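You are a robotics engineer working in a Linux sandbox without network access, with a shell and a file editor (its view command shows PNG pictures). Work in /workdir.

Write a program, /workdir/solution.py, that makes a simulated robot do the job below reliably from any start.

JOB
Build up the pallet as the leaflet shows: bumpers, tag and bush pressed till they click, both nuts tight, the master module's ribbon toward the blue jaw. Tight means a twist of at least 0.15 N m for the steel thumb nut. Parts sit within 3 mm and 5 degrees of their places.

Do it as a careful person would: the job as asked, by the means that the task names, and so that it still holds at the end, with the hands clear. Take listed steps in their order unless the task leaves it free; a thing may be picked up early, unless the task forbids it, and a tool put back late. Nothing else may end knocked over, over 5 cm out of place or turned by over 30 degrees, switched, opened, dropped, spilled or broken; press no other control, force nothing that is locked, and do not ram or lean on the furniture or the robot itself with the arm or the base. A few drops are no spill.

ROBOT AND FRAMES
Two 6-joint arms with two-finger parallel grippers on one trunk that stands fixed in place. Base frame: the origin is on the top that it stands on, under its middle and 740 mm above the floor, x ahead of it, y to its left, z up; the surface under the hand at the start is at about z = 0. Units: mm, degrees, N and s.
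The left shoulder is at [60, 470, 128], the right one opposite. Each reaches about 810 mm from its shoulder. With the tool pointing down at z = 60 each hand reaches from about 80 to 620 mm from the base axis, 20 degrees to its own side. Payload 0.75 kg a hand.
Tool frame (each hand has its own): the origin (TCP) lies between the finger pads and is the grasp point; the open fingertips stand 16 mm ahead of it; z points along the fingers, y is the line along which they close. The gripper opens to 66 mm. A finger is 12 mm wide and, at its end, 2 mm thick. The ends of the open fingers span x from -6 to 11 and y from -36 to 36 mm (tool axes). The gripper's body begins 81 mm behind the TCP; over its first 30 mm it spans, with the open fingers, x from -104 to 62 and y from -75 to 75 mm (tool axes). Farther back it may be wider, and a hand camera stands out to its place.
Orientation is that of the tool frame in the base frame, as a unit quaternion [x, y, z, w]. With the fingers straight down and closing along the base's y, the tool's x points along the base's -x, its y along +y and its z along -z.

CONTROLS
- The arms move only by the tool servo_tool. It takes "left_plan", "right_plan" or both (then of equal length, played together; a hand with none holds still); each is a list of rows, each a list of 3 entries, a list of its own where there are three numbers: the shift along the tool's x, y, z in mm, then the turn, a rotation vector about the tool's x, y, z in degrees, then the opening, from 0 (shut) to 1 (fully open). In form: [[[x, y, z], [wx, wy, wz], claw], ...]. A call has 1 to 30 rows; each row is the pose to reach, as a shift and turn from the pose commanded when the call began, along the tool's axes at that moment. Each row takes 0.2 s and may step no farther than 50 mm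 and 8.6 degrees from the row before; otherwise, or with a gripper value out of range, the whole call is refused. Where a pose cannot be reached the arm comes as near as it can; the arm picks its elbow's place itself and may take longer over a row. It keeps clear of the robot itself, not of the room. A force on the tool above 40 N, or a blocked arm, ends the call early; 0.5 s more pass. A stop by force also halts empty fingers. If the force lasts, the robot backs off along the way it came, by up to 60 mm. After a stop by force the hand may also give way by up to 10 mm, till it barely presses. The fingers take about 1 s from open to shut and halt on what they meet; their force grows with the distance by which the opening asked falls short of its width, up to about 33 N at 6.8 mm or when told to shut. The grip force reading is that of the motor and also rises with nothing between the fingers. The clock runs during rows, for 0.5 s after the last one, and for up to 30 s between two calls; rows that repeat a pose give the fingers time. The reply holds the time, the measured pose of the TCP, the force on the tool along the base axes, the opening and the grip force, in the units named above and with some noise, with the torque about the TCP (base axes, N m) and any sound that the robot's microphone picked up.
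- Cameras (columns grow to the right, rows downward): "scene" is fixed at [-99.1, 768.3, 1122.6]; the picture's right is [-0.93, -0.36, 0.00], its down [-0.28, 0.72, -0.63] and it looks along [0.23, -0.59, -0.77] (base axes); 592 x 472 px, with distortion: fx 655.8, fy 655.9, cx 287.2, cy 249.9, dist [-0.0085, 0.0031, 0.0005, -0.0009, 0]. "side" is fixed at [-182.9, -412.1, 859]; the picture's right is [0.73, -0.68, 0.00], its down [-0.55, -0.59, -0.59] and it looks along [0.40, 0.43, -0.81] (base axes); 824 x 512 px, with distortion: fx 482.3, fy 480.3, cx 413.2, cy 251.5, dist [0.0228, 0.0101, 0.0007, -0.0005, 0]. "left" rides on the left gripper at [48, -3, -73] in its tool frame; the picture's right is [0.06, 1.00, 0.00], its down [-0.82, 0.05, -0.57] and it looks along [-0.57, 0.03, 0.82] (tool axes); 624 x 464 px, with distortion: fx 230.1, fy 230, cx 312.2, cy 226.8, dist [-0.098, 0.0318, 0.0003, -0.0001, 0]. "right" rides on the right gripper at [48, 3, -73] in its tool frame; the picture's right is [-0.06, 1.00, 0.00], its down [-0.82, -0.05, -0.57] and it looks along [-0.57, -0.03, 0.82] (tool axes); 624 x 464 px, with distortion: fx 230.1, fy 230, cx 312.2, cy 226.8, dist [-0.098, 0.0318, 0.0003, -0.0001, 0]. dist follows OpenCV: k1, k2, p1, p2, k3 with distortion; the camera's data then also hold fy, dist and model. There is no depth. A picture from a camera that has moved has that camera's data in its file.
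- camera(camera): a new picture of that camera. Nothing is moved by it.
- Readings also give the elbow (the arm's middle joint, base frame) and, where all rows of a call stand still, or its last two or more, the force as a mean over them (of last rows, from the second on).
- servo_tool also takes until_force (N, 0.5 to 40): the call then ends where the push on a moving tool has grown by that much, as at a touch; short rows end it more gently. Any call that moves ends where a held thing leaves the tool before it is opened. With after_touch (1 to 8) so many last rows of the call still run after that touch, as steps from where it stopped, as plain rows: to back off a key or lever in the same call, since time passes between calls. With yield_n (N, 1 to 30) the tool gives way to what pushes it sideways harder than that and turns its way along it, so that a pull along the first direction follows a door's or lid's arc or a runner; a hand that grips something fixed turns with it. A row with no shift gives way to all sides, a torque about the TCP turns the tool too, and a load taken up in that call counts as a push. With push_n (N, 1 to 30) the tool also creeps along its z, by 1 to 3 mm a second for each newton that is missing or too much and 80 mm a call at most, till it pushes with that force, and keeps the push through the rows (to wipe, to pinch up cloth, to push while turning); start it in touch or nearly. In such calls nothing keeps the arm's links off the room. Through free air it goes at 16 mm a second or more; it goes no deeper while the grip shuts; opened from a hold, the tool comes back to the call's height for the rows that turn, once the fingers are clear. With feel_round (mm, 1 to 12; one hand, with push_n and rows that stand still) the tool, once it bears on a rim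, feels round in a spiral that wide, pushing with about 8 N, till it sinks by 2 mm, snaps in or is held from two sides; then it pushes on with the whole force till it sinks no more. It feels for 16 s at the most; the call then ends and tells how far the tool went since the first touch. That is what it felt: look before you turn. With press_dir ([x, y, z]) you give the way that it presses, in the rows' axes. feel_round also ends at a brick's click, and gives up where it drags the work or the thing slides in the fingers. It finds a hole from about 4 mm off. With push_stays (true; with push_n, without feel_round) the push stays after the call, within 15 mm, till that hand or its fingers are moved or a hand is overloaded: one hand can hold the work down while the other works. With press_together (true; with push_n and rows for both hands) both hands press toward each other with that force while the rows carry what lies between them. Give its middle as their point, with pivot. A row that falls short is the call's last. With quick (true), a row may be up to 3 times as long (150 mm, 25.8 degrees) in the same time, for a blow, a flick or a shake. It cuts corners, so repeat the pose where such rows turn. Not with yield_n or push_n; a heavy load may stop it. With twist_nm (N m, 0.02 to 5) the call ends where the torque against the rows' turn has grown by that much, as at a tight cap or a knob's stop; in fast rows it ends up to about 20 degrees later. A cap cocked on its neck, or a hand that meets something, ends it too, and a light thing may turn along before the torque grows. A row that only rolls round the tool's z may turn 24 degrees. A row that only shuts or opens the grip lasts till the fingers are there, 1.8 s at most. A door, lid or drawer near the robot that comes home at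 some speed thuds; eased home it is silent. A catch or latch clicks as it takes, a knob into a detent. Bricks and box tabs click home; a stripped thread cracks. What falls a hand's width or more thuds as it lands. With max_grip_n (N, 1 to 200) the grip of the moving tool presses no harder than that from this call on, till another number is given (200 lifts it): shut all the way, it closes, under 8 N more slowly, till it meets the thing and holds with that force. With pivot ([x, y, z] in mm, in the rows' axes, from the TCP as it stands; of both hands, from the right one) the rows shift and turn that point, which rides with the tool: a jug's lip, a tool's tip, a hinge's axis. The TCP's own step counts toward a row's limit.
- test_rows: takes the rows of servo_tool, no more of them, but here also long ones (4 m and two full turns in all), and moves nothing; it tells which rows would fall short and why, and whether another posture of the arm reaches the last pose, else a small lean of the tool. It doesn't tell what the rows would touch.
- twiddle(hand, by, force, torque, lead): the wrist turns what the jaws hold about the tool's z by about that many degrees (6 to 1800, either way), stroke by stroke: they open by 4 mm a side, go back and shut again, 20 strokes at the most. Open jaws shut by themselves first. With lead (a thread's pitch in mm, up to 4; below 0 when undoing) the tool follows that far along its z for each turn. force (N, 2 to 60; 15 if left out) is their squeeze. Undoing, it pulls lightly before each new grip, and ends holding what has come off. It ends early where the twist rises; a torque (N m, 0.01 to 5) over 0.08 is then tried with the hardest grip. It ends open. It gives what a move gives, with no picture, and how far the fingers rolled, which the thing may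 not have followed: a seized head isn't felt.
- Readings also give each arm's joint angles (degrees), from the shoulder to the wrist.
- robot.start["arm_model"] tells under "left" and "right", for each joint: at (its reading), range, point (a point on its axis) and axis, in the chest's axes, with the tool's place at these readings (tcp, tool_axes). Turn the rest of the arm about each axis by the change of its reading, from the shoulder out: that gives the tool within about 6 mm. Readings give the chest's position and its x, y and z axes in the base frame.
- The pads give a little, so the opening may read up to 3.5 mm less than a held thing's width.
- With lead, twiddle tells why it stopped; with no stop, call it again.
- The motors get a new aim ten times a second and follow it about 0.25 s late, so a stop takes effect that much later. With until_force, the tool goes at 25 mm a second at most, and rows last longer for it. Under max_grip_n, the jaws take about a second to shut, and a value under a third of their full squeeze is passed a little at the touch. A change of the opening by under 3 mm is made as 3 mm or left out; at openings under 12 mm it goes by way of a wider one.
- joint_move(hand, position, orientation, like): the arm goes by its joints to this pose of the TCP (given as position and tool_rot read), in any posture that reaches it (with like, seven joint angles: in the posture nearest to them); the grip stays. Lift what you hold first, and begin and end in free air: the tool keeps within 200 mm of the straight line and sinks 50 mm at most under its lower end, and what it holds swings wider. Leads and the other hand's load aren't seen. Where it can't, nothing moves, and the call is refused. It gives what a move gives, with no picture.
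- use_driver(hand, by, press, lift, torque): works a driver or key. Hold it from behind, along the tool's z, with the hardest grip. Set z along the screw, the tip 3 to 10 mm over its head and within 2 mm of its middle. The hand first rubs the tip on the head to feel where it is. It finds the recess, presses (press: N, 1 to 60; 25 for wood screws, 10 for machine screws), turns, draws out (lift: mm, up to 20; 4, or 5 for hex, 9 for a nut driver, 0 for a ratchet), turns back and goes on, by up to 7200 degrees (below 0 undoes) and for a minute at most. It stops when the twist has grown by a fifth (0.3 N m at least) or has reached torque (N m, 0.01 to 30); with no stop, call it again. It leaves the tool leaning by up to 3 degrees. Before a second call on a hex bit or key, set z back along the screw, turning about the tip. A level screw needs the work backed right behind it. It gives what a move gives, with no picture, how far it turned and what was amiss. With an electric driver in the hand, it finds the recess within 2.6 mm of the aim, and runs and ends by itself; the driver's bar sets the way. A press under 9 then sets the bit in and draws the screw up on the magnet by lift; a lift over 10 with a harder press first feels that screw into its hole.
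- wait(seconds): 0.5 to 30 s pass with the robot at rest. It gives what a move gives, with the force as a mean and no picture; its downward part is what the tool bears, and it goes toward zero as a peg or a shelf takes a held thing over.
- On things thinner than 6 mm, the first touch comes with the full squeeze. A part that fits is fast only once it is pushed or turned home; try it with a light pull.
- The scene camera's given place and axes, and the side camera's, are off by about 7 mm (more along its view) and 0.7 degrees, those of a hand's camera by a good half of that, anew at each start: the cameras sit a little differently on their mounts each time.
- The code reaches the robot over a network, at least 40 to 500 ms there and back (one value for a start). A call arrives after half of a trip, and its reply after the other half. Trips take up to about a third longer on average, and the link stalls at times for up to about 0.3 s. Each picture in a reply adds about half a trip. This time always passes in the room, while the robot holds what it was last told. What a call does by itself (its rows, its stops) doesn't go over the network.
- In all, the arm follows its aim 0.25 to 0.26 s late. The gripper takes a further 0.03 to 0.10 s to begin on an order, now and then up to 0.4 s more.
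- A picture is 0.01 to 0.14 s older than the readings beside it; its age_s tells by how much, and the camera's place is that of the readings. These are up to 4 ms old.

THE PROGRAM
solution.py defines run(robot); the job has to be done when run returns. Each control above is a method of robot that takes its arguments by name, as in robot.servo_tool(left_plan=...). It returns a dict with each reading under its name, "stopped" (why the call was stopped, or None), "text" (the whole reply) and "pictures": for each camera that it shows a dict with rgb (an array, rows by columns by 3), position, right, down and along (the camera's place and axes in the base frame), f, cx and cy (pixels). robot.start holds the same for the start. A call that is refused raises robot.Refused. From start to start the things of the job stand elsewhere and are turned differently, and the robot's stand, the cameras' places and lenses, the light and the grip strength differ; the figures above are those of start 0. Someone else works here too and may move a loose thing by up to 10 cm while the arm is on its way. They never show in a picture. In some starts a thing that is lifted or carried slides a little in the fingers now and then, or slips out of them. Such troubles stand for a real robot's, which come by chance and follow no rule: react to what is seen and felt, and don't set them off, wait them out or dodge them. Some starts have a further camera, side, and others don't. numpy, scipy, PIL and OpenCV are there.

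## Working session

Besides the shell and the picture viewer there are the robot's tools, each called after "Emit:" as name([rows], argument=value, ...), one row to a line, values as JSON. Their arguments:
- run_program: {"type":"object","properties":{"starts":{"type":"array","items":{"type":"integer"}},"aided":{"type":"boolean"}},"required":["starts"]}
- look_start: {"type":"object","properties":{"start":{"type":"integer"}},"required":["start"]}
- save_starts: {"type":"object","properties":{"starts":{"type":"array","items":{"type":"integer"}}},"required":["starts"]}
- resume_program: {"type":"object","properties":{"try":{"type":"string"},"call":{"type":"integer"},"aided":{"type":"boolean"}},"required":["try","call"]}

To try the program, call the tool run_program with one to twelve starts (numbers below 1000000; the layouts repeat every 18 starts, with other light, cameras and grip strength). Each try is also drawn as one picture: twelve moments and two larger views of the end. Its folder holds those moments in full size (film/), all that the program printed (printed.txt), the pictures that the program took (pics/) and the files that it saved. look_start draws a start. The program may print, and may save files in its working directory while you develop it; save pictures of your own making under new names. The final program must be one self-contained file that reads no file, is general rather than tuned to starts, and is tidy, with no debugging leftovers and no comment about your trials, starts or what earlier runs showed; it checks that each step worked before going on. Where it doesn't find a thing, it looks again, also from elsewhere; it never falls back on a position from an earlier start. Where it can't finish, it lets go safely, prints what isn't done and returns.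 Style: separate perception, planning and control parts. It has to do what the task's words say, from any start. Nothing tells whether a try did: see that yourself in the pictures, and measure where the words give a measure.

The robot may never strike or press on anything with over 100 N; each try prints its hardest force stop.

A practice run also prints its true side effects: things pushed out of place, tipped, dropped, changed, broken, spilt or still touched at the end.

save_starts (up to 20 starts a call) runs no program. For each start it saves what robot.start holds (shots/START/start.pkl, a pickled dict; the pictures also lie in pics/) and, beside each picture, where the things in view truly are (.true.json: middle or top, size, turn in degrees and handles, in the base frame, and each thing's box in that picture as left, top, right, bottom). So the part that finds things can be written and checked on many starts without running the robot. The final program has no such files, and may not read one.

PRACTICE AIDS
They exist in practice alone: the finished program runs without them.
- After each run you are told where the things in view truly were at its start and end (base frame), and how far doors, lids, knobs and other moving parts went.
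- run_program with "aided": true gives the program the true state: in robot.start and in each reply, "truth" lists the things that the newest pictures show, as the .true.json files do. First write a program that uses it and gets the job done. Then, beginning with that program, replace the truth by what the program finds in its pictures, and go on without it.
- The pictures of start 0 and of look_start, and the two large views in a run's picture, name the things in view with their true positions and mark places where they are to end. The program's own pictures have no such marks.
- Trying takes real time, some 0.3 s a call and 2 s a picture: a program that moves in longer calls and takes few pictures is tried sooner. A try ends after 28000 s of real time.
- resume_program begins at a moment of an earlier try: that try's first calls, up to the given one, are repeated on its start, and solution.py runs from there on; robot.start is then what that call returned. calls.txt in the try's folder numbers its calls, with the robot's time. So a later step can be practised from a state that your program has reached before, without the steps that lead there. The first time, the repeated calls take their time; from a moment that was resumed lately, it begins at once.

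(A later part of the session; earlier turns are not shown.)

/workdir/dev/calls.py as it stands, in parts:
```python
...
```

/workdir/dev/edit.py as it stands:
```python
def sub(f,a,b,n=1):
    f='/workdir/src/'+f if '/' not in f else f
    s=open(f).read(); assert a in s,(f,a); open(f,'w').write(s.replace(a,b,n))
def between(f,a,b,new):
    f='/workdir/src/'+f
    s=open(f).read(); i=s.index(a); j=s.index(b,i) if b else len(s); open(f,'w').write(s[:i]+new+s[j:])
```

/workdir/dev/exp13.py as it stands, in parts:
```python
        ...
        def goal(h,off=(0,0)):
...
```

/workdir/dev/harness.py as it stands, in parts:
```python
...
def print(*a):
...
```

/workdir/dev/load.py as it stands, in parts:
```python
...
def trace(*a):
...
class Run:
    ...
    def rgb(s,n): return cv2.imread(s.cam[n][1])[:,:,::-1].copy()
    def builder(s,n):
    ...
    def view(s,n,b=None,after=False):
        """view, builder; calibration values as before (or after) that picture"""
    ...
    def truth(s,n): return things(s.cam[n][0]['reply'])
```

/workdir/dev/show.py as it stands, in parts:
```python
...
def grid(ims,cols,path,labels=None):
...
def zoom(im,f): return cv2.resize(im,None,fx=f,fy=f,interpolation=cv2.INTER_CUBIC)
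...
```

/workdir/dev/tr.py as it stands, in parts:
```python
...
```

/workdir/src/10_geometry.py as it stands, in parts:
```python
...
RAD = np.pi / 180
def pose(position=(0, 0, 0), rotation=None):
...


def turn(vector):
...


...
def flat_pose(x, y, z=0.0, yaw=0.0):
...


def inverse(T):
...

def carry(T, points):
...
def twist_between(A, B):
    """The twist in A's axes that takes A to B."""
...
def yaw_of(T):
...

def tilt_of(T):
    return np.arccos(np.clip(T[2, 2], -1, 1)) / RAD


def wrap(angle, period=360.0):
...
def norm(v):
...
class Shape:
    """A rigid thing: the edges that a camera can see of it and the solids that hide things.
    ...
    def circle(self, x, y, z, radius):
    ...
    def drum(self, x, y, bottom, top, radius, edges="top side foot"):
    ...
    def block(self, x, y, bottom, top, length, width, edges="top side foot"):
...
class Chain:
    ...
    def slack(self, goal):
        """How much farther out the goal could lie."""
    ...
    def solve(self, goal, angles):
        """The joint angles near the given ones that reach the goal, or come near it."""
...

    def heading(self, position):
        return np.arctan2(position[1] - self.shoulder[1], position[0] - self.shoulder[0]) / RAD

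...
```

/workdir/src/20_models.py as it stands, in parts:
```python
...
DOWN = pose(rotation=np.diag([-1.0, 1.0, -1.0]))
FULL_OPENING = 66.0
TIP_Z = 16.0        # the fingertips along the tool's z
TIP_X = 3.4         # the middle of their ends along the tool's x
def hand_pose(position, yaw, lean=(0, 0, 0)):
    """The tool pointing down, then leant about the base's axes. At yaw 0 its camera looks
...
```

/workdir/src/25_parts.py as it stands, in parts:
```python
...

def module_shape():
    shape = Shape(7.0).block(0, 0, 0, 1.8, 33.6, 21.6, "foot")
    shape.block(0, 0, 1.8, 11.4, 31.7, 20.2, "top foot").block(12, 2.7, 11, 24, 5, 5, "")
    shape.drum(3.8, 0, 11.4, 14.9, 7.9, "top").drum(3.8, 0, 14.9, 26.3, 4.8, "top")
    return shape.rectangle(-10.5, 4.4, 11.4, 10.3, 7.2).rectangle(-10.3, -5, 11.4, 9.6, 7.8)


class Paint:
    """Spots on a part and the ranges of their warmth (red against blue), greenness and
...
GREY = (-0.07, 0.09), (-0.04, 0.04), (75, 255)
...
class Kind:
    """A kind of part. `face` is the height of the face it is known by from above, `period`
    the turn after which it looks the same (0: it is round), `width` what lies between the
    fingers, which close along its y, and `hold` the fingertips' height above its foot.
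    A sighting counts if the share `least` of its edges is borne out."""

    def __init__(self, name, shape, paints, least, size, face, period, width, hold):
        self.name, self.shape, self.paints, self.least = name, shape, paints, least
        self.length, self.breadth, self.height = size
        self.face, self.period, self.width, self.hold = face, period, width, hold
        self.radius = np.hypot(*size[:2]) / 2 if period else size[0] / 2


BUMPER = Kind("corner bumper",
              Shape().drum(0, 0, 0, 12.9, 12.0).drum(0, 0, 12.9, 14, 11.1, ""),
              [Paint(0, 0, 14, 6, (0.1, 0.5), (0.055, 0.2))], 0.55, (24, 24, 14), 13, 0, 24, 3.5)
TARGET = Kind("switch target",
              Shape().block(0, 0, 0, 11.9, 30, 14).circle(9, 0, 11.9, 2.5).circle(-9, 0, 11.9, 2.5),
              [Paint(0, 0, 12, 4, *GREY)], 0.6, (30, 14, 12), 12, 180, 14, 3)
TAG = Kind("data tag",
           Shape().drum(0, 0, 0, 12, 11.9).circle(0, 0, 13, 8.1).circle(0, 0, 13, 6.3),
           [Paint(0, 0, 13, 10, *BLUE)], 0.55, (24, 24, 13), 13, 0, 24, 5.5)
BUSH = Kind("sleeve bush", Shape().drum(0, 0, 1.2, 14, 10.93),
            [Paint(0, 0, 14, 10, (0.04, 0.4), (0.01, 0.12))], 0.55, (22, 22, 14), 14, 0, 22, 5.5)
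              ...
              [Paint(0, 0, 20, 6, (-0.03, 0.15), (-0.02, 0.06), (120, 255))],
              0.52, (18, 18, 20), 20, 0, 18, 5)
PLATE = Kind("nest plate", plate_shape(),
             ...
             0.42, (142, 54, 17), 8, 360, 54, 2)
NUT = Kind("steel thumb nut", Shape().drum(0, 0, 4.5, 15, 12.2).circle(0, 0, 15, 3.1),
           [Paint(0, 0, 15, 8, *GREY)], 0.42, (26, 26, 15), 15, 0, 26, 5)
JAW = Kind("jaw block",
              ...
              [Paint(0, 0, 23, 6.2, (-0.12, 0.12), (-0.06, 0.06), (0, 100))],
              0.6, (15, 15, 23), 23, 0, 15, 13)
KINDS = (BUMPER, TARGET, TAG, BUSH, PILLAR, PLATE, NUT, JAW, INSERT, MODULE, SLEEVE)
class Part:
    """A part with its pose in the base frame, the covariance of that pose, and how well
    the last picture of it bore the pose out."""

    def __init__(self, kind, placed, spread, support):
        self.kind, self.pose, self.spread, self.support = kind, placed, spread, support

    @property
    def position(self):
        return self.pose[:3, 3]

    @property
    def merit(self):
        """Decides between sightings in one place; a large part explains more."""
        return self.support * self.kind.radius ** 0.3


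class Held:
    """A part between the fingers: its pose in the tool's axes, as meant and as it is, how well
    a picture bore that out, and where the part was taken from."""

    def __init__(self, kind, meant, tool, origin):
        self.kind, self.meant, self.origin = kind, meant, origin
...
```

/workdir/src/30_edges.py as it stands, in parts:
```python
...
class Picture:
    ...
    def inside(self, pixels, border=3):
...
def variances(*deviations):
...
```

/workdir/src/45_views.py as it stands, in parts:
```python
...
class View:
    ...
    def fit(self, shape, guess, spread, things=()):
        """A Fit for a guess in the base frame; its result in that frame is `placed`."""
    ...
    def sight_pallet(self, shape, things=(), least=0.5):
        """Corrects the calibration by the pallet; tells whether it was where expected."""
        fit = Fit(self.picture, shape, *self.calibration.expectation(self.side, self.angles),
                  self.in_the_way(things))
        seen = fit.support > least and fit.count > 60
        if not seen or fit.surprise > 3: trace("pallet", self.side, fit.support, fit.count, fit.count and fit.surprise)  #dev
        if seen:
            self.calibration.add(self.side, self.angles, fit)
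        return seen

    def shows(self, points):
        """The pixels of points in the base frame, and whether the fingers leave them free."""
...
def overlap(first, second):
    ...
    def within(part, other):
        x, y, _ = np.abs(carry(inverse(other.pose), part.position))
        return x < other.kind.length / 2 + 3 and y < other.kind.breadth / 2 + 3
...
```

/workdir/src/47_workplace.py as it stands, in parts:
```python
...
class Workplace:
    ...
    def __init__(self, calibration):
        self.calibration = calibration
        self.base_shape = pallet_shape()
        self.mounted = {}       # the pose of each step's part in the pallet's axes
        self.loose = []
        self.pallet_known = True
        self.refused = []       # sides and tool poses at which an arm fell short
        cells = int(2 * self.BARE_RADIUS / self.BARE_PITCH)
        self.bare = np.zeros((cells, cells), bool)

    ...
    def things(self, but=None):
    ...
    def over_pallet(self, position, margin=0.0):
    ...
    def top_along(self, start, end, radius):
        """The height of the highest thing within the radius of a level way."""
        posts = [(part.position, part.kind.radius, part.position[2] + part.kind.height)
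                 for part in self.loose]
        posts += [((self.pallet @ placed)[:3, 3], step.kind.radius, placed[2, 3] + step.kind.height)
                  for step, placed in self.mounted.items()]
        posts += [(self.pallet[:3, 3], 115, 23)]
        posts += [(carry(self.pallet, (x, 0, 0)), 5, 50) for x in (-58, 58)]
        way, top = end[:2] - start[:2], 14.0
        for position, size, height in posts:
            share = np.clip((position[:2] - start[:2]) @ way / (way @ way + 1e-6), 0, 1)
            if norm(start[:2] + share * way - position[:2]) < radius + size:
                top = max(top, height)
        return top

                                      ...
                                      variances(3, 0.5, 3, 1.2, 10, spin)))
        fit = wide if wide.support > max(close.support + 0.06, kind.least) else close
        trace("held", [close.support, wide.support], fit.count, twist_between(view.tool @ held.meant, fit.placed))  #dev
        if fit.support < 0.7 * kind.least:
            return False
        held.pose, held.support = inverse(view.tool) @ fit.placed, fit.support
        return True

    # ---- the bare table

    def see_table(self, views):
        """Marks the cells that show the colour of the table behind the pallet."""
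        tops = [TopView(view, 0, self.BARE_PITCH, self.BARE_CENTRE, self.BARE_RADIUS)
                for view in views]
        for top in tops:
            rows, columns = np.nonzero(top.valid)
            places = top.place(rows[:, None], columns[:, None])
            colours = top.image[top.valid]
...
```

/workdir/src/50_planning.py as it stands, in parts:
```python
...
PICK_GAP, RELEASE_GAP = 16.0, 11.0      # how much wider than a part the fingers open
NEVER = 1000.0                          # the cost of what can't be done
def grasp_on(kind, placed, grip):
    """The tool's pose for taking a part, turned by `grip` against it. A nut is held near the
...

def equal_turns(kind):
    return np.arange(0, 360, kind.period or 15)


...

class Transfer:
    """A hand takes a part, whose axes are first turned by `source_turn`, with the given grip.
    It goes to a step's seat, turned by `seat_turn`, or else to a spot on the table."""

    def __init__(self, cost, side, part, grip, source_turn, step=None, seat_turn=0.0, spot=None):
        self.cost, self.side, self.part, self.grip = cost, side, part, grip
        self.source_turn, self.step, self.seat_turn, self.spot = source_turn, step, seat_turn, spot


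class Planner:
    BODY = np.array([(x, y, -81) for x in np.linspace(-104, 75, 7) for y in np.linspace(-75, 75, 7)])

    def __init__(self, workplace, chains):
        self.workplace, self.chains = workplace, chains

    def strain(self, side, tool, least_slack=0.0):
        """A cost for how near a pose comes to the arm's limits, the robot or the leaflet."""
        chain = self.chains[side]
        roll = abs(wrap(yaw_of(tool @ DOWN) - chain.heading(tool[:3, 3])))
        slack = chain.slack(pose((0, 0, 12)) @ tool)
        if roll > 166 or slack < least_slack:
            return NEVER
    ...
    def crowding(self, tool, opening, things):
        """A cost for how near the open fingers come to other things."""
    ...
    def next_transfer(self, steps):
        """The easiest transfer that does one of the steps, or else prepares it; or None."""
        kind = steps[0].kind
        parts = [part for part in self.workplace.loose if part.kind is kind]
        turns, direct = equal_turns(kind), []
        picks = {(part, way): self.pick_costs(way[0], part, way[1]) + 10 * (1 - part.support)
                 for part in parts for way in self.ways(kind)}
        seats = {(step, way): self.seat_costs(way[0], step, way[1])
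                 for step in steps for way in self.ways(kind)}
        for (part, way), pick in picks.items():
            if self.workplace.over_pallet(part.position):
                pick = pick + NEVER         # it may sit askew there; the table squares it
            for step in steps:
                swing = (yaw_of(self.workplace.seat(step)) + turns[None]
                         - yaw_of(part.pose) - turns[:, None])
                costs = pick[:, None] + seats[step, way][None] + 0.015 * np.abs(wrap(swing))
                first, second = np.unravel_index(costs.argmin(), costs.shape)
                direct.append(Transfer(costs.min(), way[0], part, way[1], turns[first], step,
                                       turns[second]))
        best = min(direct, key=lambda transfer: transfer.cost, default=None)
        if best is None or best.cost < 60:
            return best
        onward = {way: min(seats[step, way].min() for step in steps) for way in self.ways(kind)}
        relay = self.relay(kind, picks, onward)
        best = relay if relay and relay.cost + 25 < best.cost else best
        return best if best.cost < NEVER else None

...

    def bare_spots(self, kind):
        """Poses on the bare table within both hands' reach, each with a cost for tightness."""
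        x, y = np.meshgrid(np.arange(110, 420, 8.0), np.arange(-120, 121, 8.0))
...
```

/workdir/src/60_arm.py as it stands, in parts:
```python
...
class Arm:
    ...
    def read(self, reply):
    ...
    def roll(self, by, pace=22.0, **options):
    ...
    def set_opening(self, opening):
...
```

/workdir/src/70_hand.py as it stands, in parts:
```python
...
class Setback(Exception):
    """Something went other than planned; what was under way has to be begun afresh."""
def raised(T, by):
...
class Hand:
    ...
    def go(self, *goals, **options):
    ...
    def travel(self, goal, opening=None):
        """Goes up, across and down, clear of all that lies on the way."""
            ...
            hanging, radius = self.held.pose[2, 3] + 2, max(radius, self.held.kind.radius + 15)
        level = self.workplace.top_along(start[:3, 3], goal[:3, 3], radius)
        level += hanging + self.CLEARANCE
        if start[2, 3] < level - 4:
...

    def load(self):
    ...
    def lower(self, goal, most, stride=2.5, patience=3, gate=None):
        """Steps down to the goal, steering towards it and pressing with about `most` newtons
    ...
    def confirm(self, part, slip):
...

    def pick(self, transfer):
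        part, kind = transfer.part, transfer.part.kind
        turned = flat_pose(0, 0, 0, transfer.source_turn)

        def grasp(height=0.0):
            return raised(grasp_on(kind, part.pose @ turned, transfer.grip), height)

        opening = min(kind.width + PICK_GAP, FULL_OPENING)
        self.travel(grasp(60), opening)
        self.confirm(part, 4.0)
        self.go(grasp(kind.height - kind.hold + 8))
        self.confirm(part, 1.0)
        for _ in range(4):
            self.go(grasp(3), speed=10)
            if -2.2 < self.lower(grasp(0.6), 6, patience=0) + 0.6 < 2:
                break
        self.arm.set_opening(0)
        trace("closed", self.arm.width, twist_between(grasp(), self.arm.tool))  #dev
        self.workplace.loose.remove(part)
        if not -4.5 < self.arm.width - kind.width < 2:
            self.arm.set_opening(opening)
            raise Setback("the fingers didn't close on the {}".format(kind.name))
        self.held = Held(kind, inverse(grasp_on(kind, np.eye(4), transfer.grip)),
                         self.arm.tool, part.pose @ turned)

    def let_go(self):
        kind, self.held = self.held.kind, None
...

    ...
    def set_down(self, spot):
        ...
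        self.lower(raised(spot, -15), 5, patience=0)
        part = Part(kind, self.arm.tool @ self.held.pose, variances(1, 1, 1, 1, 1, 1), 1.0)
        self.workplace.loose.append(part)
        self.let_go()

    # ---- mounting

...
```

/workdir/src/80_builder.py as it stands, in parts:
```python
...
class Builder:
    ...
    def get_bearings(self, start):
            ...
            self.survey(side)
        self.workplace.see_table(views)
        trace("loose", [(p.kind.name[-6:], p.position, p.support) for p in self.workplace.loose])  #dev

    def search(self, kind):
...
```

View /tmp/a.png

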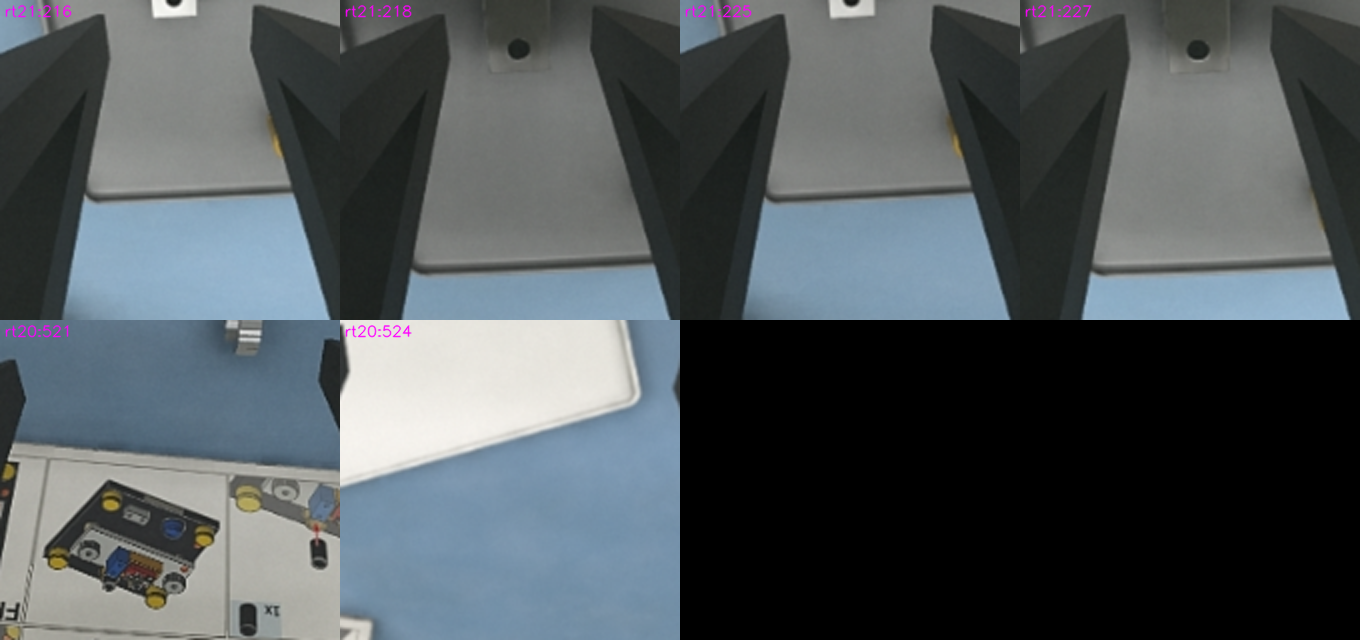

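```bash
cd /workdir; cat > /tmp/a.py <<'E'
exec(open('/workdir/dev/load.py').read())
ims=[];lab=[]
for d,lo,hi in (('026_start20',519,600),('024_start14',639,720)):
    R=Run(d); k=0
    for n in R.cam:
        if lo<n<hi:
            v,b=R.view(n)
            ts=[t for t in R.truth(n) if t['name']==NUT.name and t['tilt']>10]
            if not ts: continue
            px,free=v.shows(np.array([ts[0]['centre']]))
            if free[0] and v.picture.inside(px,30)[0] and k<6:
                x,y=px[0].astype(int); ims.append(zoom(R.rgb(n)[y-30:y+30,x-30:x+30].copy(),4)); lab.append(str(n)); k+=1; print(n,ts[0])
grid(ims,6,'/tmp/a.png',lab)
E
python3 /tmp/a.py | cut -c1-400 | head -3
```

```text
521 {'name': 'steel thumb nut', 'centre': [356.0, 1.0, 13.0], 'size': [26.0, 26.0, 15.0], 'yaw': -6.0, 'tilt': 90, 'foot_top_z': [-5.0, 31.0]}
530 {'name': 'steel thumb nut', 'centre': [356.0, 1.0, 13.0], 'size': [26.0, 26.0, 15.0], 'yaw': -6.0, 'tilt': 90, 'foot_top_z': [-5.0, 31.0]}
536 {'name': 'steel thumb nut', 'centre': [356.0, 1.0, 13.0], 'size': [26.0, 26.0, 15.0], 'yaw': -6.0, 'tilt': 90, 'foot_top_z': [-5.0, 31.0]}
```

View /tmp/a.png

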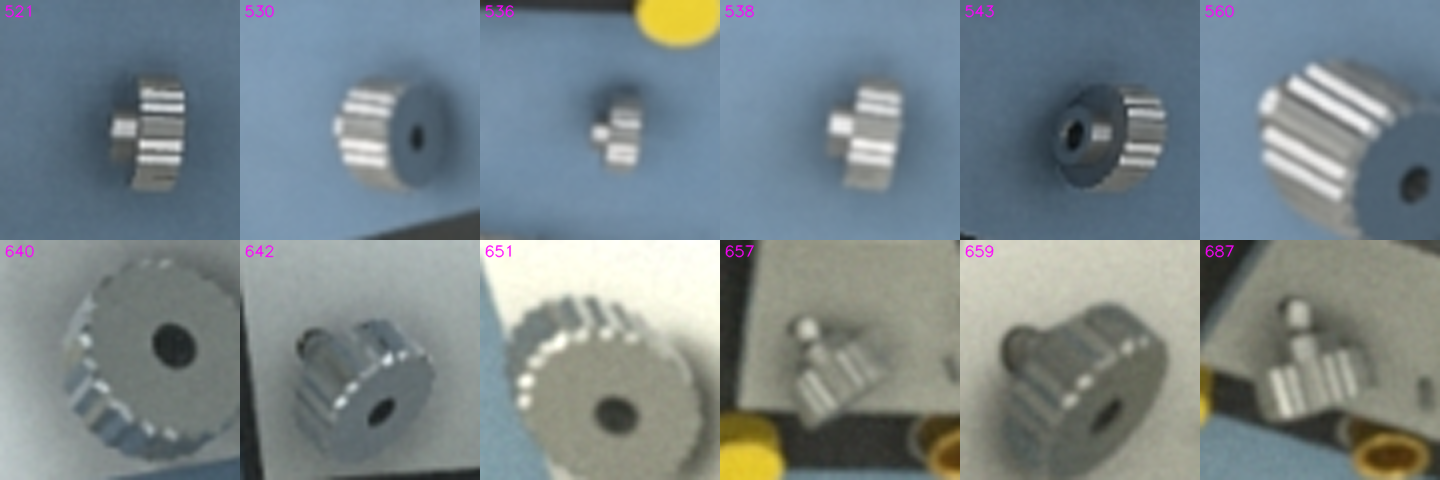

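```bash
cd /workdir; cp -r src dev/src_before_righting; python3 - <<'E'
import pickle
s=pickle.load(open('/workdir/shots/0/start.pkl','rb')) if __import__('os').path.exists('/workdir/shots/0/start.pkl') else None
print(s['arm_model']['left']['range'], s['arm_model']['left']['at'])
E
n=$(grep "slipped" runs/026_start27/trace.txt | cut -d' ' -f1); python3 dev/calls.py 026_start27 $((n-3)) $((n)); python3 dev/tr.py 026_start27 $((n-10)) $((n+8)) low | cut -c1-200; grep -h " held " runs/02[246]_*/trace.txt | awk '{gsub(/[][]/,""); if ($8<-1.5 || $10>4 || $10<-4 || $6>2.5 || $6<-2.5) print}' | head -20
```

```text
[[-175.0, 175.0], [-104.0, 70.0], [0.0, 0.0], [2.0, 178.0], [-175.0, 175.0], [-105.0, 126.0], [-175.0, 175.0]] [54.53, 31.01, 0.0, 48.26, 0.08, 101.65, 54.39]
333 4 [2.7 0.8 18.5] 1.00  at [0.0 0.0 0.0] bear 4 F [0.6 -1.5 4.6] w 65.5  
334 1 [0.1 0.4 2.5] 1.00  at [0.1 -0.1 -3.0] bear 3 F [0.3 -0.2 3.1] w 65.5  
335 1 [0.0 0.0 0.0] 0.00  at [-0.1 -0.0 -4.0] bear 12 F [2.0 -2.6 13.1] w 53.5  
336 5 [-7.9 3.4 -81.1] 0.00  at [-0.8 2.7 63.3] bear 0 F [1.4 0.1 0.6] w 0.0  stopped in row 5 (left hand): 
330 again nest plate .73 251 [1 2.8 -.3 -.9 0 .3]
332 again nest plate .61 270 [.3 .1 0 .2 .2 -.1]
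335 closed 53.50 [.1 -.4 1 .4 -.2 -.1]
336 REPLY servo_tool {'stopped': 'stopped in row 5 (left hand): the held thing left the tool; the commanded pose is now the measured one'}
336 PRINT Trying again: the nest plate slipped out of the fingers
338 found (( plate .55))
338 ===== left nest plate at (0, 0) [330.3 252.5 3.9] 13.77
340 again nest plate .73 254 [1.2 -.3 -.9 -.4 .9 -.4]
342 again nest plate .60 269 [.2 .2 .3 -.1 0 0]
191 held (0.87 0.88) 102 0.5 -0.0 -1.8 -0.3 -0.1 -0.2
409 held (0.43 0.46) 128 0.3 0.3 1.9 -0.2 -5.9 0.0
610 held (0.84 0.84) 204 -2.6 0.1 1.7 0.4 0.3 -0.1
659 held (0.82 0.85) 145 -0.0 -0.1 -6.3 -0.7 1.2 -0.5
589 held (0.81 0.81) 168 0.1 0.0 -3.4 0.3 0.2 -0.0
644 held (0.56 0.58) 167 0.2 0.3 -2.5 -0.3 1.4 -0.3
159 held (0.82 0.82) 91 -2.9 -0.0 1.6 -0.3 0.9 0.0
188 held (0.88 0.88) 105 -2.7 -0.0 2.1 0.3 -0.4 0.2
640 REPLY servo_tool {'stopped': 'stopped in row 2 (left hand): the held thing left the tool; the commanded pose is now the measured one'}
392 REPLY servo_tool {'stopped': 'stopped in row 5 (right hand): the held thing left the tool; the commanded pose is now the measured one'}
336 held (0.78 0.54) 83 1.8 -0.0 1.4 -0.8 -10.9 -0.1
339 held (0.70 0.71) 85 0.2 -0.2 3.2 -0.7 -7.1 -0.1
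390 held (0.75 0.77) 82 1.5 -0.1 2.1 -0.4 -10.5 -0.0
364 REPLY servo_tool {'stopped': 'stopped in row 5 (left hand): the held thing left the tool; the commanded pose is now the measured one'}
410 held (0.88 0.88) 275 -0.4 -0.0 -3.1 0.0 -0.3 -0.0
184 held (0.91 0.91) 89 -0.8 -0.0 -0.8 0.2 -6.5 -0.3
671 held (0.55 0.83) 130 -1.3 -0.0 -7.4 -0.4 0.2 -0.3
519 REPLY servo_tool {'stopped': 'stopped in row 11 (right hand): the held thing left the tool; the commanded pose is now the measured one'}
184 held (0.81 0.83) 155 -0.4 0.0 -2.5 -0.1 -0.1 0.0
336 REPLY servo_tool {'stopped': 'stopped in row 5 (left hand): the held thing left the tool; the commanded pose is now the measured one'}
```

```bash
cd /workdir; cat > /tmp/e.py <<'E'
exec(open('/workdir/dev/edit.py').read())
# --- simple perception fixes
sub('45_views.py','seen = fit.support > least and fit.count > 60','seen = fit.support > least and fit.support * fit.count > 30')
sub('25_parts.py','''              Shape().block(0, 0, 0, 11.9, 30, 14).circle(9, 0, 11.9, 2.5).circle(-9, 0, 11.9, 2.5),''',
'''              Shape(6.0).block(0, 0, 0, 11.9, 30, 14)
              .circle(9, 0, 11.9, 2.5).circle(-9, 0, 11.9, 2.5),''')

# --- kinds that can topple
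sub('25_parts.py','''    A sighting counts if the share `least` of its edges is borne out."""

    def __init__(self, name, shape, paints, least, size, face, period, width, hold):''','''    A sighting counts if the share `least` of its edges is borne out. When it topples, it
    comes to rest at one of the tilts `falls`, and is then taken at the height `waist`."""

    def __init__(self, name, shape, paints, least, size, face, period, width, hold,
                 falls=(), waist=None):''')
sub('25_parts.py','''        self.radius = np.hypot(*size[:2]) / 2 if period else size[0] / 2
''','''        self.radius = np.hypot(*size[:2]) / 2 if period else size[0] / 2
        self.falls, self.waist = falls, waist or self.height / 2

    def lying(self, x, y, floor, bearing, tilt):
        """The pose of such a part on the floor, with its middle over a place and its axis
        tilted toward a bearing."""
        sine, cosine = np.sin(tilt * RAD), np.cos(tilt * RAD)
        half = self.height / 2
        lift = max([radius * sine - (z - half) * cosine for _, _, *ends, radius in self.shape.drums
                    for z in ends] + [half * cosine])
        return (flat_pose(x, y, floor + lift, bearing) @ pose(rotation=turn((0, tilt, 0)))
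                @ pose((0, 0, -half)))
''')
sub('25_parts.py','''0.52, (18, 18, 20), 20, 0, 18, 5)''','''0.52, (18, 18, 20), 20, 0, 18, 5, (90,))''')
sub('25_parts.py','''Shape().drum(0, 0, 4.5, 15, 12.2).circle(0, 0, 15, 3.1),
           [Paint(0, 0, 15, 8, *GREY)], 0.42, (26, 26, 15), 15, 0, 26, 5)''','''nut_shape(), [Paint(0, 0, 15, 8, *GREY)],
           0.42, (26, 26, 15), 15, 0, 26, 5, (45, 90, 180), 10.5)''')
sub('25_parts.py','''0.6, (15, 15, 23), 23, 0, 15, 13)''','''0.6, (15, 15, 23), 23, 0, 15, 13, (90,))''')
sub('25_parts.py','''def module_shape():''','''def nut_shape():
    shape = Shape().drum(0, 0, 4.5, 15, 12.2).drum(0, 0, 0, 4.5, 6.5, "side foot")
    return shape.circle(0, 0, 15, 3.1).circle(0, 0, 0, 3.1)


def module_shape():''')
sub('25_parts.py','''    @property
    def position(self):
        return self.pose[:3, 3]
''','''    @property
    def position(self):
        """Where its foot is, or would be if it stood upright round the same middle."""
        half = (0, 0, self.kind.height / 2)
        return carry(self.pose, half) - half

    @property
    def toppled(self):
        return tilt_of(self.pose) > 30

    @property
    def top(self):
        kind = self.kind
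        return self.position[2] + kind.height + self.toppled * max(kind.radius - kind.height / 2, 0)
''')
sub('47_workplace.py','''        posts = [(part.position, part.kind.radius, part.position[2] + part.kind.height)
                 for part in self.loose]''','''        posts = [(part.position, part.kind.radius, part.top) for part in self.loose]''')
sub('45_views.py','''        x, y, _ = np.abs(carry(inverse(other.pose), part.position))''','''        x, y, _ = np.abs(turn((0, 0, -bearing_of(other.pose))) @ (part.position - other.position))''')
sub('10_geometry.py','''def tilt_of(T):''','''def bearing_of(T):
    """The yaw of a pose that may be tilted by any angle about its y."""
    return np.arctan2(-T[0, 1], T[1, 1]) / RAD


def tilt_of(T):''')
sub('10_geometry.py','''    def heading(self, position):''','''    def reaches(self, goal):
        """Whether the joints get to a goal in which the tool leans, with some range to spare."""
        angles = self.rest * (0, 1, 1, 1, 1, 0)
        angles = self.solve(hand_pose(goal[:3, 3], self.heading(goal[:3, 3])), angles)
        angles[5] = self.roll_sign * -wrap(yaw_of(goal @ DOWN) - self.heading(goal[:3, 3]))
        angles = self.solve(goal, angles)
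        return bool((angles > self.limits[:, 0] + 8).all() and (angles < self.limits[:, 1] - 8).all()
                    and abs(angles[3]) < 70 and angles[4] > 30 and self.slack(goal) > 10)

    def heading(self, position):''')

# --- planning
sub('50_planning.py','''def equal_turns(kind):''','''def grasp_across(kind, placed, grip, lean):
    """The tool's pose for taking a toppled part by its waist, leaning the way that it lies."""
    rotation = turn((0, 0, bearing_of(placed))) @ turn((0, lean, 0)) @ turn((0, 0, grip))
    waist = carry(placed, (0, 0, kind.waist))
    tips = 5.0 if tilt_of(placed) < 135 else 0.5
    return pose(waist, rotation) @ pose((TIP_X, 0, TIP_Z - tips)) @ DOWN


def equal_turns(kind):''')
between('50_planning.py','class Transfer:','class Planner','''class Transfer:
    """A hand takes a part, whose axes are first turned by `source_turn`, with the given grip
    and lean. It goes to a step's seat, turned by `seat_turn`, or else to a spot on the table."""

    def __init__(self, cost, side, part, grip, source_turn, step=None, seat_turn=0.0, spot=None,
                 lean=0.0):
        self.cost, self.side, self.part, self.grip, self.lean = cost, side, part, grip, lean
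        self.source_turn, self.step, self.seat_turn, self.spot = source_turn, step, seat_turn, spot

    @property
    def source(self):
        return self.part.pose @ flat_pose(0, 0, 0, self.source_turn)

    @property
    def grasp(self):
        if self.part.toppled:
            return grasp_across(self.part.kind, self.source, self.grip, self.lean)
        return grasp_on(self.part.kind, self.source, self.grip)


''')
sub('50_planning.py','''        parts = [part for part in self.workplace.loose if part.kind is kind]
        turns, direct''','''        parts = [part for part in self.workplace.loose if part.kind is kind]
        if parts and all(part.toppled for part in parts):
            return self.righting(max(parts, key=lambda part: part.support))
        parts = [part for part in parts if not part.toppled]
        turns, direct''')
sub('50_planning.py','''    def bare_spots(self, kind):''','''    def leaning_cost(self, side, tool, part):
        """The cost of holding a toppled part with a tool that may lean."""
        corners = carry(tool, self.BODY[[0, 6, -1, -7]])
        room = min(min(a[2], b[2]) - self.workplace.top_along(a, b, 25)
                   for a, b in zip(corners, np.roll(corners, 1, 0)))
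        return (self.strain(side, tool, 10) + NEVER * (room < 4) + 2 * max(12 - room, 0)
                + self.crowding(tool, part.kind.width + PICK_GAP, self.workplace.things(part)))

    def righting(self, part):
        """The transfer that brings a toppled part nearest to upright: the tool takes it leaning
        one way and sets it down leaning the other way."""
        kind = part.kind
        tilt = min(kind.falls, key=lambda fall: abs(fall - tilt_of(part.pose)))
        floor = part.position[2] - Part(kind, kind.lying(0, 0, 0, 0, tilt), None, 0).position[2]
        places = [(*spot[:2, 3], 0.0, cost + 10) for spot, cost in self.bare_spots(kind)[:3]]
        if not self.workplace.over_pallet(part.position, 15):
            places.append((*part.position[:2], floor, 0.0))
        options = []
        for side, (grip, most, back) in itertools.product(self.chains, self.LEANS):
            for lean in (0, most):
                rest = max(tilt - lean - back, 0)
                picks = [Transfer(0, side, part, grip, spin, lean=lean)
                         for spin in (equal_turns(kind) if tilt == 180 else [0])]
                for pick in picks:
                    pick.cost = self.leaning_cost(side, pick.grasp, part)
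                pick = next((pick for pick in sorted(picks, key=lambda pick: pick.cost)
                             if pick.cost < NEVER and self.chains[side].reaches(pick.grasp)), None)
                if pick is None:
                    continue
                pick.cost += 0.3 * lean + 60 * (rest > 25)
                pick.cost += 200 * (rest > max([0] + [fall for fall in kind.falls if fall < tilt]) + 25)
                for (x, y, z, cost), bearing in itertools.product(places, range(0, 360, 30)):
                    spot = kind.lying(x, y, z, bearing, rest)
                    tool = spot @ inverse(pick.source) @ pick.grasp
                    cost += pick.cost + self.leaning_cost(side, tool, part)
                    options.append((Transfer(cost, side, part, grip, pick.source_turn, spot=spot,
                                             lean=lean), tool))
        return next((option for option, tool in sorted(options, key=lambda pair: pair[0].cost)
                     if option.cost < NEVER and self.chains[option.side].reaches(tool)), None)

    def bare_spots(self, kind):''')
sub('50_planning.py','''
    def __init__(self, workplace, chains):''','''    LEANS = ((0, 32, 43), (180, 43, 32))    # a grip, and how far the tool may lean either way

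    def __init__(self, workplace, chains):''')

# --- control
between('70_hand.py','    def pick(self, transfer):','    def let_go','''    def pick(self, transfer):
        part, kind = transfer.part, transfer.part.kind
        opening = min(kind.width + PICK_GAP, FULL_OPENING)
        self.travel(raised(transfer.grasp, 60), opening)
        self.confirm(part, 4.0)
        self.go(raised(transfer.grasp, part.top + TIP_Z + 8 - transfer.grasp[2, 3]))
        self.confirm(part, 1.0)
        for _ in range(4):
            self.go(raised(transfer.grasp, 3), speed=10)
            if -2.8 < self.lower(raised(transfer.grasp, 0.6), 6, patience=0) < 1.4:
                break
        self.arm.set_opening(0)
        trace("closed", self.arm.width, twist_between(transfer.grasp, self.arm.tool))  #dev
        self.workplace.loose.remove(part)
        if not -4.5 < self.arm.width - kind.width < 2:
            self.arm.set_opening(opening)
            raise Setback("the fingers didn't close on the {}".format(kind.name))
        meant = inverse(transfer.grasp) @ transfer.source
        if not part.toppled:
            meant = inverse(grasp_on(kind, np.eye(4), transfer.grip))
        self.held = Held(kind, meant, self.arm.tool, transfer.source)

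''')
sub('70_hand.py','''        level = self.workplace.top_along(start[:3, 3], goal[:3, 3], radius)
''','''        if max(tilt_of(start @ DOWN), tilt_of(goal @ DOWN)) > 15:
            hanging, radius = 30.0, 150.0
        level = self.workplace.top_along(start[:3, 3], goal[:3, 3], radius)
''')
E
python3 /tmp/e.py; cat > /tmp/a.py <<'E'
exec(open('/workdir/dev/load.py').read())
R=Run('026_start20'); b=R.builder(521); w=b.workplace
print([(p.kind.name,p.position) for p in w.loose])
for pos in ((356,1,0),(190,240,4),(261,-310,4)):
  for tilt in (45,90,180):
    for bearing in (0,90,180,270):
        p=Part(NUT,NUT.lying(*pos,bearing,tilt),None,1); w.loose.append(p); t0=time.time()
        t=b.planner.righting(p); w.loose.remove(p)
        print(pos,tilt,bearing,t and (t.side,'%.0f'%t.cost,t.grip,t.lean,t.source_turn,t.spot[:3,3],'rest %.0f'%tilt_of(t.spot),'%.0f'%bearing_of(t.spot)),'%.1f'%(time.time()-t0))
E
python3 /tmp/a.py
```

```text
[('jaw block', array([ 329.15, -279.31,    4.45])), ('master module', array([ 336.48, -346.14,    4.44])), ('nest insert', array([ 321.4 , -209.21,    3.97])), ('lens sleeve', array([218.04, 176.31,   1.2 ]))]
(356, 1, 0) 45 0 ('right', '52', 180, 0, 0, array([ 108.54, -104.84,    1.46]), 'rest 13', '30') 0.8
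(356, 1, 0) 45 90 ('right', '54', 180, 0, 0, array([ 108.54, -104.84,    1.46]), 'rest 13', '30') 0.8
(356, 1, 0) 45 180 ('right', '50', 0, 0, 0, array([ 109.77, -104.13,    0.23]), 'rest 2', '30') 0.7
(356, 1, 0) 45 270 ('right', '55', 180, 0, 0, array([ 108.54, -104.84,    1.46]), 'rest 13', '30') 0.7
(356, 1, 0) 90 0 ('right', '110', 180, 0, 0, array([ 104.49, -107.18,    7.96]), 'rest 58', '30') 0.9
(356, 1, 0) 90 90 ('right', '111', 180, 0, 0, array([ 104.49, -107.18,    7.96]), 'rest 58', '30') 0.6
(356, 1, 0) 90 180 ('right', '104', 0, 0, 0, array([ 105.25, -106.74,    5.85]), 'rest 47', '30') 0.7
(356, 1, 0) 90 270 ('right', '111', 180, 0, 0, array([ 104.49, -107.18,    7.96]), 'rest 58', '30') 1.0
(356, 1, 0) 180 0 ('right', '305', 180, 0, np.int64(0), array([ 106.56, -105.99,   19.19]), 'rest 148', '30') 1.6
(356, 1, 0) 180 90 ('right', '305', 180, 0, np.int64(90), array([ 106.56, -105.99,   19.19]), 'rest 148', '30') 1.3
(356, 1, 0) 180 180 ('right', '305', 180, 0, np.int64(180), array([ 106.56, -105.99,   19.19]), 'rest 148', '30') 1.4
(356, 1, 0) 180 270 ('right', '305', 180, 0, np.int64(270), array([ 106.56, -105.99,   19.19]), 'rest 148', '30') 1.4
(190, 240, 4) 45 0 ('left', '5', 180, 0, 0, array([190.84, 241.46,   5.46]), 'rest 13', '-120') 0.7
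(190, 240, 4) 45 90 ('left', '5', 180, 0, 0, array([190.84, 241.46,   5.46]), 'rest 13', '-120') 0.5
(190, 240, 4) 45 180 ('left', '5', 180, 0, 0, array([190.84, 241.46,   5.46]), 'rest 13', '-120') 0.7
(190, 240, 4) 45 270 ('left', '5', 180, 0, 0, array([190.84, 241.46,   5.46]), 'rest 13', '-120') 0.9
(190, 240, 4) 90 0 ('left', '17', 0, 32, 0, array([191.68, 239.03,   5.68]), 'rest 15', '150') 0.8
(190, 240, 4) 90 90 ('left', '65', 180, 0, 0, array([193.18, 245.51,  11.96]), 'rest 58', '-120') 0.4
(190, 240, 4) 90 180 ('left', '16', 0, 32, 0, array([191.68, 239.03,   5.68]), 'rest 15', '150') 0.7
(190, 240, 4) 90 270 ('left', '17', 0, 32, 0, array([191.68, 239.03,   5.68]), 'rest 15', '150') 0.9
(190, 240, 4) 180 0 ('left', '74', 0, 32, np.int64(285), array([193.62, 246.27,  19.67]), 'rest 105', '-120') 1.3
(190, 240, 4) 180 90 ('left', '74', 0, 32, np.int64(15), array([193.62, 246.27,  19.67]), 'rest 105', '-120') 1.3
(190, 240, 4) 180 180 ('left', '74', 0, 32, np.int64(105), array([193.62, 246.27,  19.67]), 'rest 105', '-120') 1.3
(190, 240, 4) 180 270 ('left', '74', 0, 32, np.int64(195), array([193.62, 246.27,  19.67]), 'rest 105', '-120') 1.4
(261, -310, 4) 45 0 ('right', '5', 180, 0, 0, array([ 259.31, -310.  ,    5.46]), 'rest 13', '-0') 0.7
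(261, -310, 4) 45 90 ('right', '5', 180, 0, 0, array([ 259.31, -310.  ,    5.46]), 'rest 13', '-0') 0.6
(261, -310, 4) 45 180 ('right', '5', 180, 0, 0, array([ 259.31, -310.  ,    5.46]), 'rest 13', '-0') 0.5
(261, -310, 4) 45 270 ('right', '5', 180, 0, 0, array([ 259.31, -310.  ,    5.46]), 'rest 13', '-0') 0.5
(261, -310, 4) 90 0 ('right', '48', 0, 32, 0, array([ 259.32, -309.03,    5.68]), 'rest 15', '-30') 0.5
(261, -310, 4) 90 90 ('right', '34', 0, 32, 0, array([ 259.32, -309.03,    5.68]), 'rest 15', '-30') 0.5
(261, -310, 4) 90 180 ('right', '20', 0, 32, 0, array([ 259.32, -309.03,    5.68]), 'rest 15', '-30') 0.5
(261, -310, 4) 90 270 ('right', '33', 0, 32, 0, array([ 259.32, -309.03,    5.68]), 'rest 15', '-30') 0.6
(261, -310, 4) 180 0 ('right', '74', 0, 32, np.int64(180), array([ 254.73, -306.38,   19.67]), 'rest 105', '-30') 1.4
(261, -310, 4) 180 90 ('right', '74', 0, 32, np.int64(270), array([ 254.73, -306.38,   19.67]), 'rest 105', '-30') 1.5
(261, -310, 4) 180 180 ('right', '74', 0, 32, np.int64(0), array([ 254.73, -306.38,   19.67]), 'rest 105', '-30') 1.1
(261, -310, 4) 180 270 ('right', '74', 0, 32, np.int64(90), array([ 254.73, -306.38,   19.67]), 'rest 105', '-30') 1.2
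```

```bash
cd /workdir; cat > /tmp/e.py <<'E'
exec(open('/workdir/dev/edit.py').read())
between('50_planning.py','    def righting(self, part):','    def bare_spots','''    def righting(self, part):
        """The transfer that brings a toppled part nearest to upright: the tool takes it leaning
        one way and sets it down, where a part has stood before, leaning the other way."""
        kind, options = part.kind, []
        tilt = min(kind.falls, key=lambda fall: abs(fall - tilt_of(part.pose)))
        next_rest = max([0] + [fall for fall in kind.falls if fall < tilt])
        for side, (grip, lean, back) in itertools.product(self.chains, self.LEANS):
            picks = [Transfer(0, side, part, grip, spin, lean=lean)
                     for spin in (equal_turns(kind) if tilt == 180 else [0])]
            pick = self.easiest([(self.leaning_cost(side, pick.grasp, part), pick, pick.grasp)
                                 for pick in picks])
            if pick is None:
                continue
            left = max(tilt - lean - back, 0)
            cost = pick.cost + 0.3 * (lean + left) + 60 * (left > 25) + 200 * (left > next_rest + 25)
            for place, bearing in itertools.product(self.workplace.free_places(part),
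                                                    range(0, 360, 30)):
                spot = kind.lying(*place, bearing, left)
                tool = spot @ inverse(pick.source) @ pick.grasp
                options.append((cost + self.leaning_cost(side, tool, part),
                                Transfer(0, side, part, grip, pick.source_turn, spot=spot, lean=lean),
                                tool))
        return self.easiest(options)

    def easiest(self, options):
        """Of (cost, transfer, tool pose) triples, the cheapest transfer that can be done."""
        for cost, transfer, tool in sorted(options, key=lambda option: option[0]):
            if cost < NEVER and self.chains[transfer.side].reaches(tool):
                transfer.cost = cost
                return transfer
        return None

''')
sub('50_planning.py','''    LEANS = ((0, 32, 43), (180, 43, 32))    # a grip, and how far the tool may lean either way
''','''    LEANS = ((0, 0, 43), (0, 32, 43), (180, 0, 32), (180, 43, 32))  # grip, at pick, at set-down
''')
sub('50_planning.py','''        return (self.strain(side, tool, 10) + NEVER * (room < 4) + 2 * max(12 - room, 0)
                + self.crowding(tool, part.kind.width + PICK_GAP, self.workplace.things(part)))
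''','''        cost = self.strain(side, tool, 10) + NEVER * (room < 4) + 2 * max(12 - room, 0)
        if cost < NEVER:
            cost += self.crowding(tool, part.kind.width + PICK_GAP, self.workplace.things(part))
        return cost
''')
sub('47_workplace.py','''        self.loose = []
''','''        self.loose = []
        self.homes = []         # where parts stood at first
''')
sub('47_workplace.py','''    # ---- the bare table
''','''    def free_places(self, part):
        """The places from which parts have been taken and where there is room for this one."""
        return [home for home in self.homes
                if all(norm((home - other.position)[:2]) > other.kind.radius + part.kind.radius + 20
                       for other in self.loose if other is not part)]

    # ---- the bare table
''')
sub('80_builder.py','''        self.workplace.see_table(views)
''','''        self.workplace.see_table(views)
        self.workplace.homes = [part.position for part in self.workplace.loose]
''')
sub('70_hand.py','''        part = Part(kind, self.arm.tool @ self.held.pose, variances(1, 1, 1, 1, 1, 1), 1.0)
        self.workplace.loose.append(part)
        self.let_go()
''','''        part = Part(kind, self.arm.tool @ self.held.pose, variances(1, 1, 1, 1, 1, 1), 1.0)
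        if tilt_of(spot) < 1:
            self.workplace.loose.append(part)
        self.let_go()
''')
E
python3 /tmp/e.py; sed -i 's/^print(\[(p.kind.name,p.position) for p in w.loose\])/w.homes=[p.position for p in R.builder(38).workplace.loose]; print(len(w.homes))/' /tmp/a.py; python3 /tmp/a.py
```

```text
15
(356, 1, 0) 45 0 ('left', '37', 180, 0, 0, array([166.56, 298.66,   4.04]), 'rest 13', '-0') 1.3
(356, 1, 0) 45 90 ('left', '35', 0, 0, 0, array([167.98, 298.66,   2.81]), 'rest 2', '-0') 1.1
(356, 1, 0) 45 180 ('left', '25', 0, 0, 0, array([167.98, 298.66,   2.81]), 'rest 2', '-0') 1.4
(356, 1, 0) 45 270 ('right', '35', 0, 0, 0, array([ 199.56, -316.39,    3.72]), 'rest 2', '90') 1.2
(356, 1, 0) 90 0 ('left', '113', 180, 0, 0, array([161.88, 298.66,  10.54]), 'rest 58', '-0') 1.3
(356, 1, 0) 90 90 ('left', '109', 0, 0, 0, array([162.76, 298.66,   8.43]), 'rest 47', '-0') 1.5
(356, 1, 0) 90 180 ('left', '97', 0, 0, 0, array([162.76, 298.66,   8.43]), 'rest 47', '-0') 1.4
(356, 1, 0) 90 270 ('right', '109', 0, 0, 0, array([ 199.56, -321.61,    9.34]), 'rest 47', '90') 1.5
(356, 1, 0) 180 0 ('left', '332', 0, 0, np.int64(180), array([163.13, 298.66,  21.87]), 'rest 137', '-0') 2.3
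(356, 1, 0) 180 90 ('left', '332', 0, 0, np.int64(270), array([163.13, 298.66,  21.87]), 'rest 137', '-0') 2.1
(356, 1, 0) 180 180 ('left', '332', 0, 0, np.int64(0), array([163.13, 298.66,  21.87]), 'rest 137', '-0') 2.3
(356, 1, 0) 180 270 ('left', '332', 0, 0, np.int64(90), array([163.13, 298.66,  21.87]), 'rest 137', '-0') 2.1
(190, 240, 4) 45 0 ('left', '6', 0, 0, 0, array([190.42, 242.25,   6.6 ]), 'rest 2', '-120') 1.4
(190, 240, 4) 45 90 ('left', '6', 0, 0, 0, array([190.42, 242.25,   6.6 ]), 'rest 2', '-120') 0.9
(190, 240, 4) 45 180 ('left', '6', 0, 0, 0, array([190.42, 242.25,   6.6 ]), 'rest 2', '-120') 1.2
(190, 240, 4) 45 270 ('left', '6', 0, 0, 0, array([190.42, 242.25,   6.6 ]), 'rest 2', '-120') 1.9
(190, 240, 4) 90 0 ('left', '20', 0, 32, 0, array([191.26, 243.71,   8.06]), 'rest 15', '-120') 1.6
(190, 240, 4) 90 90 ('left', '79', 0, 0, 0, array([246.92, 256.18,  11.56]), 'rest 47', '-0') 0.6
(190, 240, 4) 90 180 ('left', '19', 0, 32, 0, array([191.26, 243.71,   8.06]), 'rest 15', '-120') 1.6
(190, 240, 4) 90 270 ('left', '20', 0, 32, 0, array([191.26, 243.71,   8.06]), 'rest 15', '-120') 1.8
(190, 240, 4) 180 0 ('left', '105', 0, 32, np.int64(285), array([161.  , 298.66,  18.25]), 'rest 105', '-0') 2.4
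(190, 240, 4) 180 90 ('left', '105', 0, 32, np.int64(15), array([161.  , 298.66,  18.25]), 'rest 105', '-0') 2.2
(190, 240, 4) 180 180 ('left', '105', 0, 32, np.int64(105), array([161.  , 298.66,  18.25]), 'rest 105', '-0') 2.3
(190, 240, 4) 180 270 ('left', '105', 0, 32, np.int64(195), array([161.  , 298.66,  18.25]), 'rest 105', '-0') 2.2
(261, -310, 4) 45 0 ('right', '5', 0, 0, 0, array([ 199.3 , -316.13,    3.72]), 'rest 2', '-0') 1.2
(261, -310, 4) 45 90 ('right', '5', 0, 0, 0, array([ 199.3 , -316.13,    3.72]), 'rest 2', '-0') 1.1
(261, -310, 4) 45 180 ('right', '5', 0, 0, 0, array([ 199.3 , -316.13,    3.72]), 'rest 2', '-0') 1.1
(261, -310, 4) 45 270 ('right', '5', 0, 0, 0, array([ 199.3 , -316.13,    3.72]), 'rest 2', '-0') 1.1
(261, -310, 4) 90 0 ('right', '45', 0, 32, 0, array([ 197.62, -316.13,    5.17]), 'rest 15', '-0') 1.0
(261, -310, 4) 90 90 ('right', '31', 0, 32, 0, array([ 197.62, -316.13,    5.17]), 'rest 15', '-0') 1.0
(261, -310, 4) 90 180 ('right', '18', 0, 32, 0, array([ 197.62, -316.13,    5.17]), 'rest 15', '-0') 1.0
(261, -310, 4) 90 270 ('right', '30', 0, 32, 0, array([ 197.62, -316.13,    5.17]), 'rest 15', '-0') 0.9
(261, -310, 4) 180 0 ('right', '104', 0, 32, np.int64(180), array([ 199.56, -323.37,   19.16]), 'rest 105', '90') 1.9
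(261, -310, 4) 180 90 ('right', '104', 0, 32, np.int64(270), array([ 199.56, -323.37,   19.16]), 'rest 105', '90') 1.9
(261, -310, 4) 180 180 ('right', '104', 0, 32, np.int64(0), array([ 199.56, -323.37,   19.16]), 'rest 105', '90') 2.1
(261, -310, 4) 180 270 ('right', '104', 0, 32, np.int64(90), array([ 199.56, -323.37,   19.16]), 'rest 105', '90') 1.7
```

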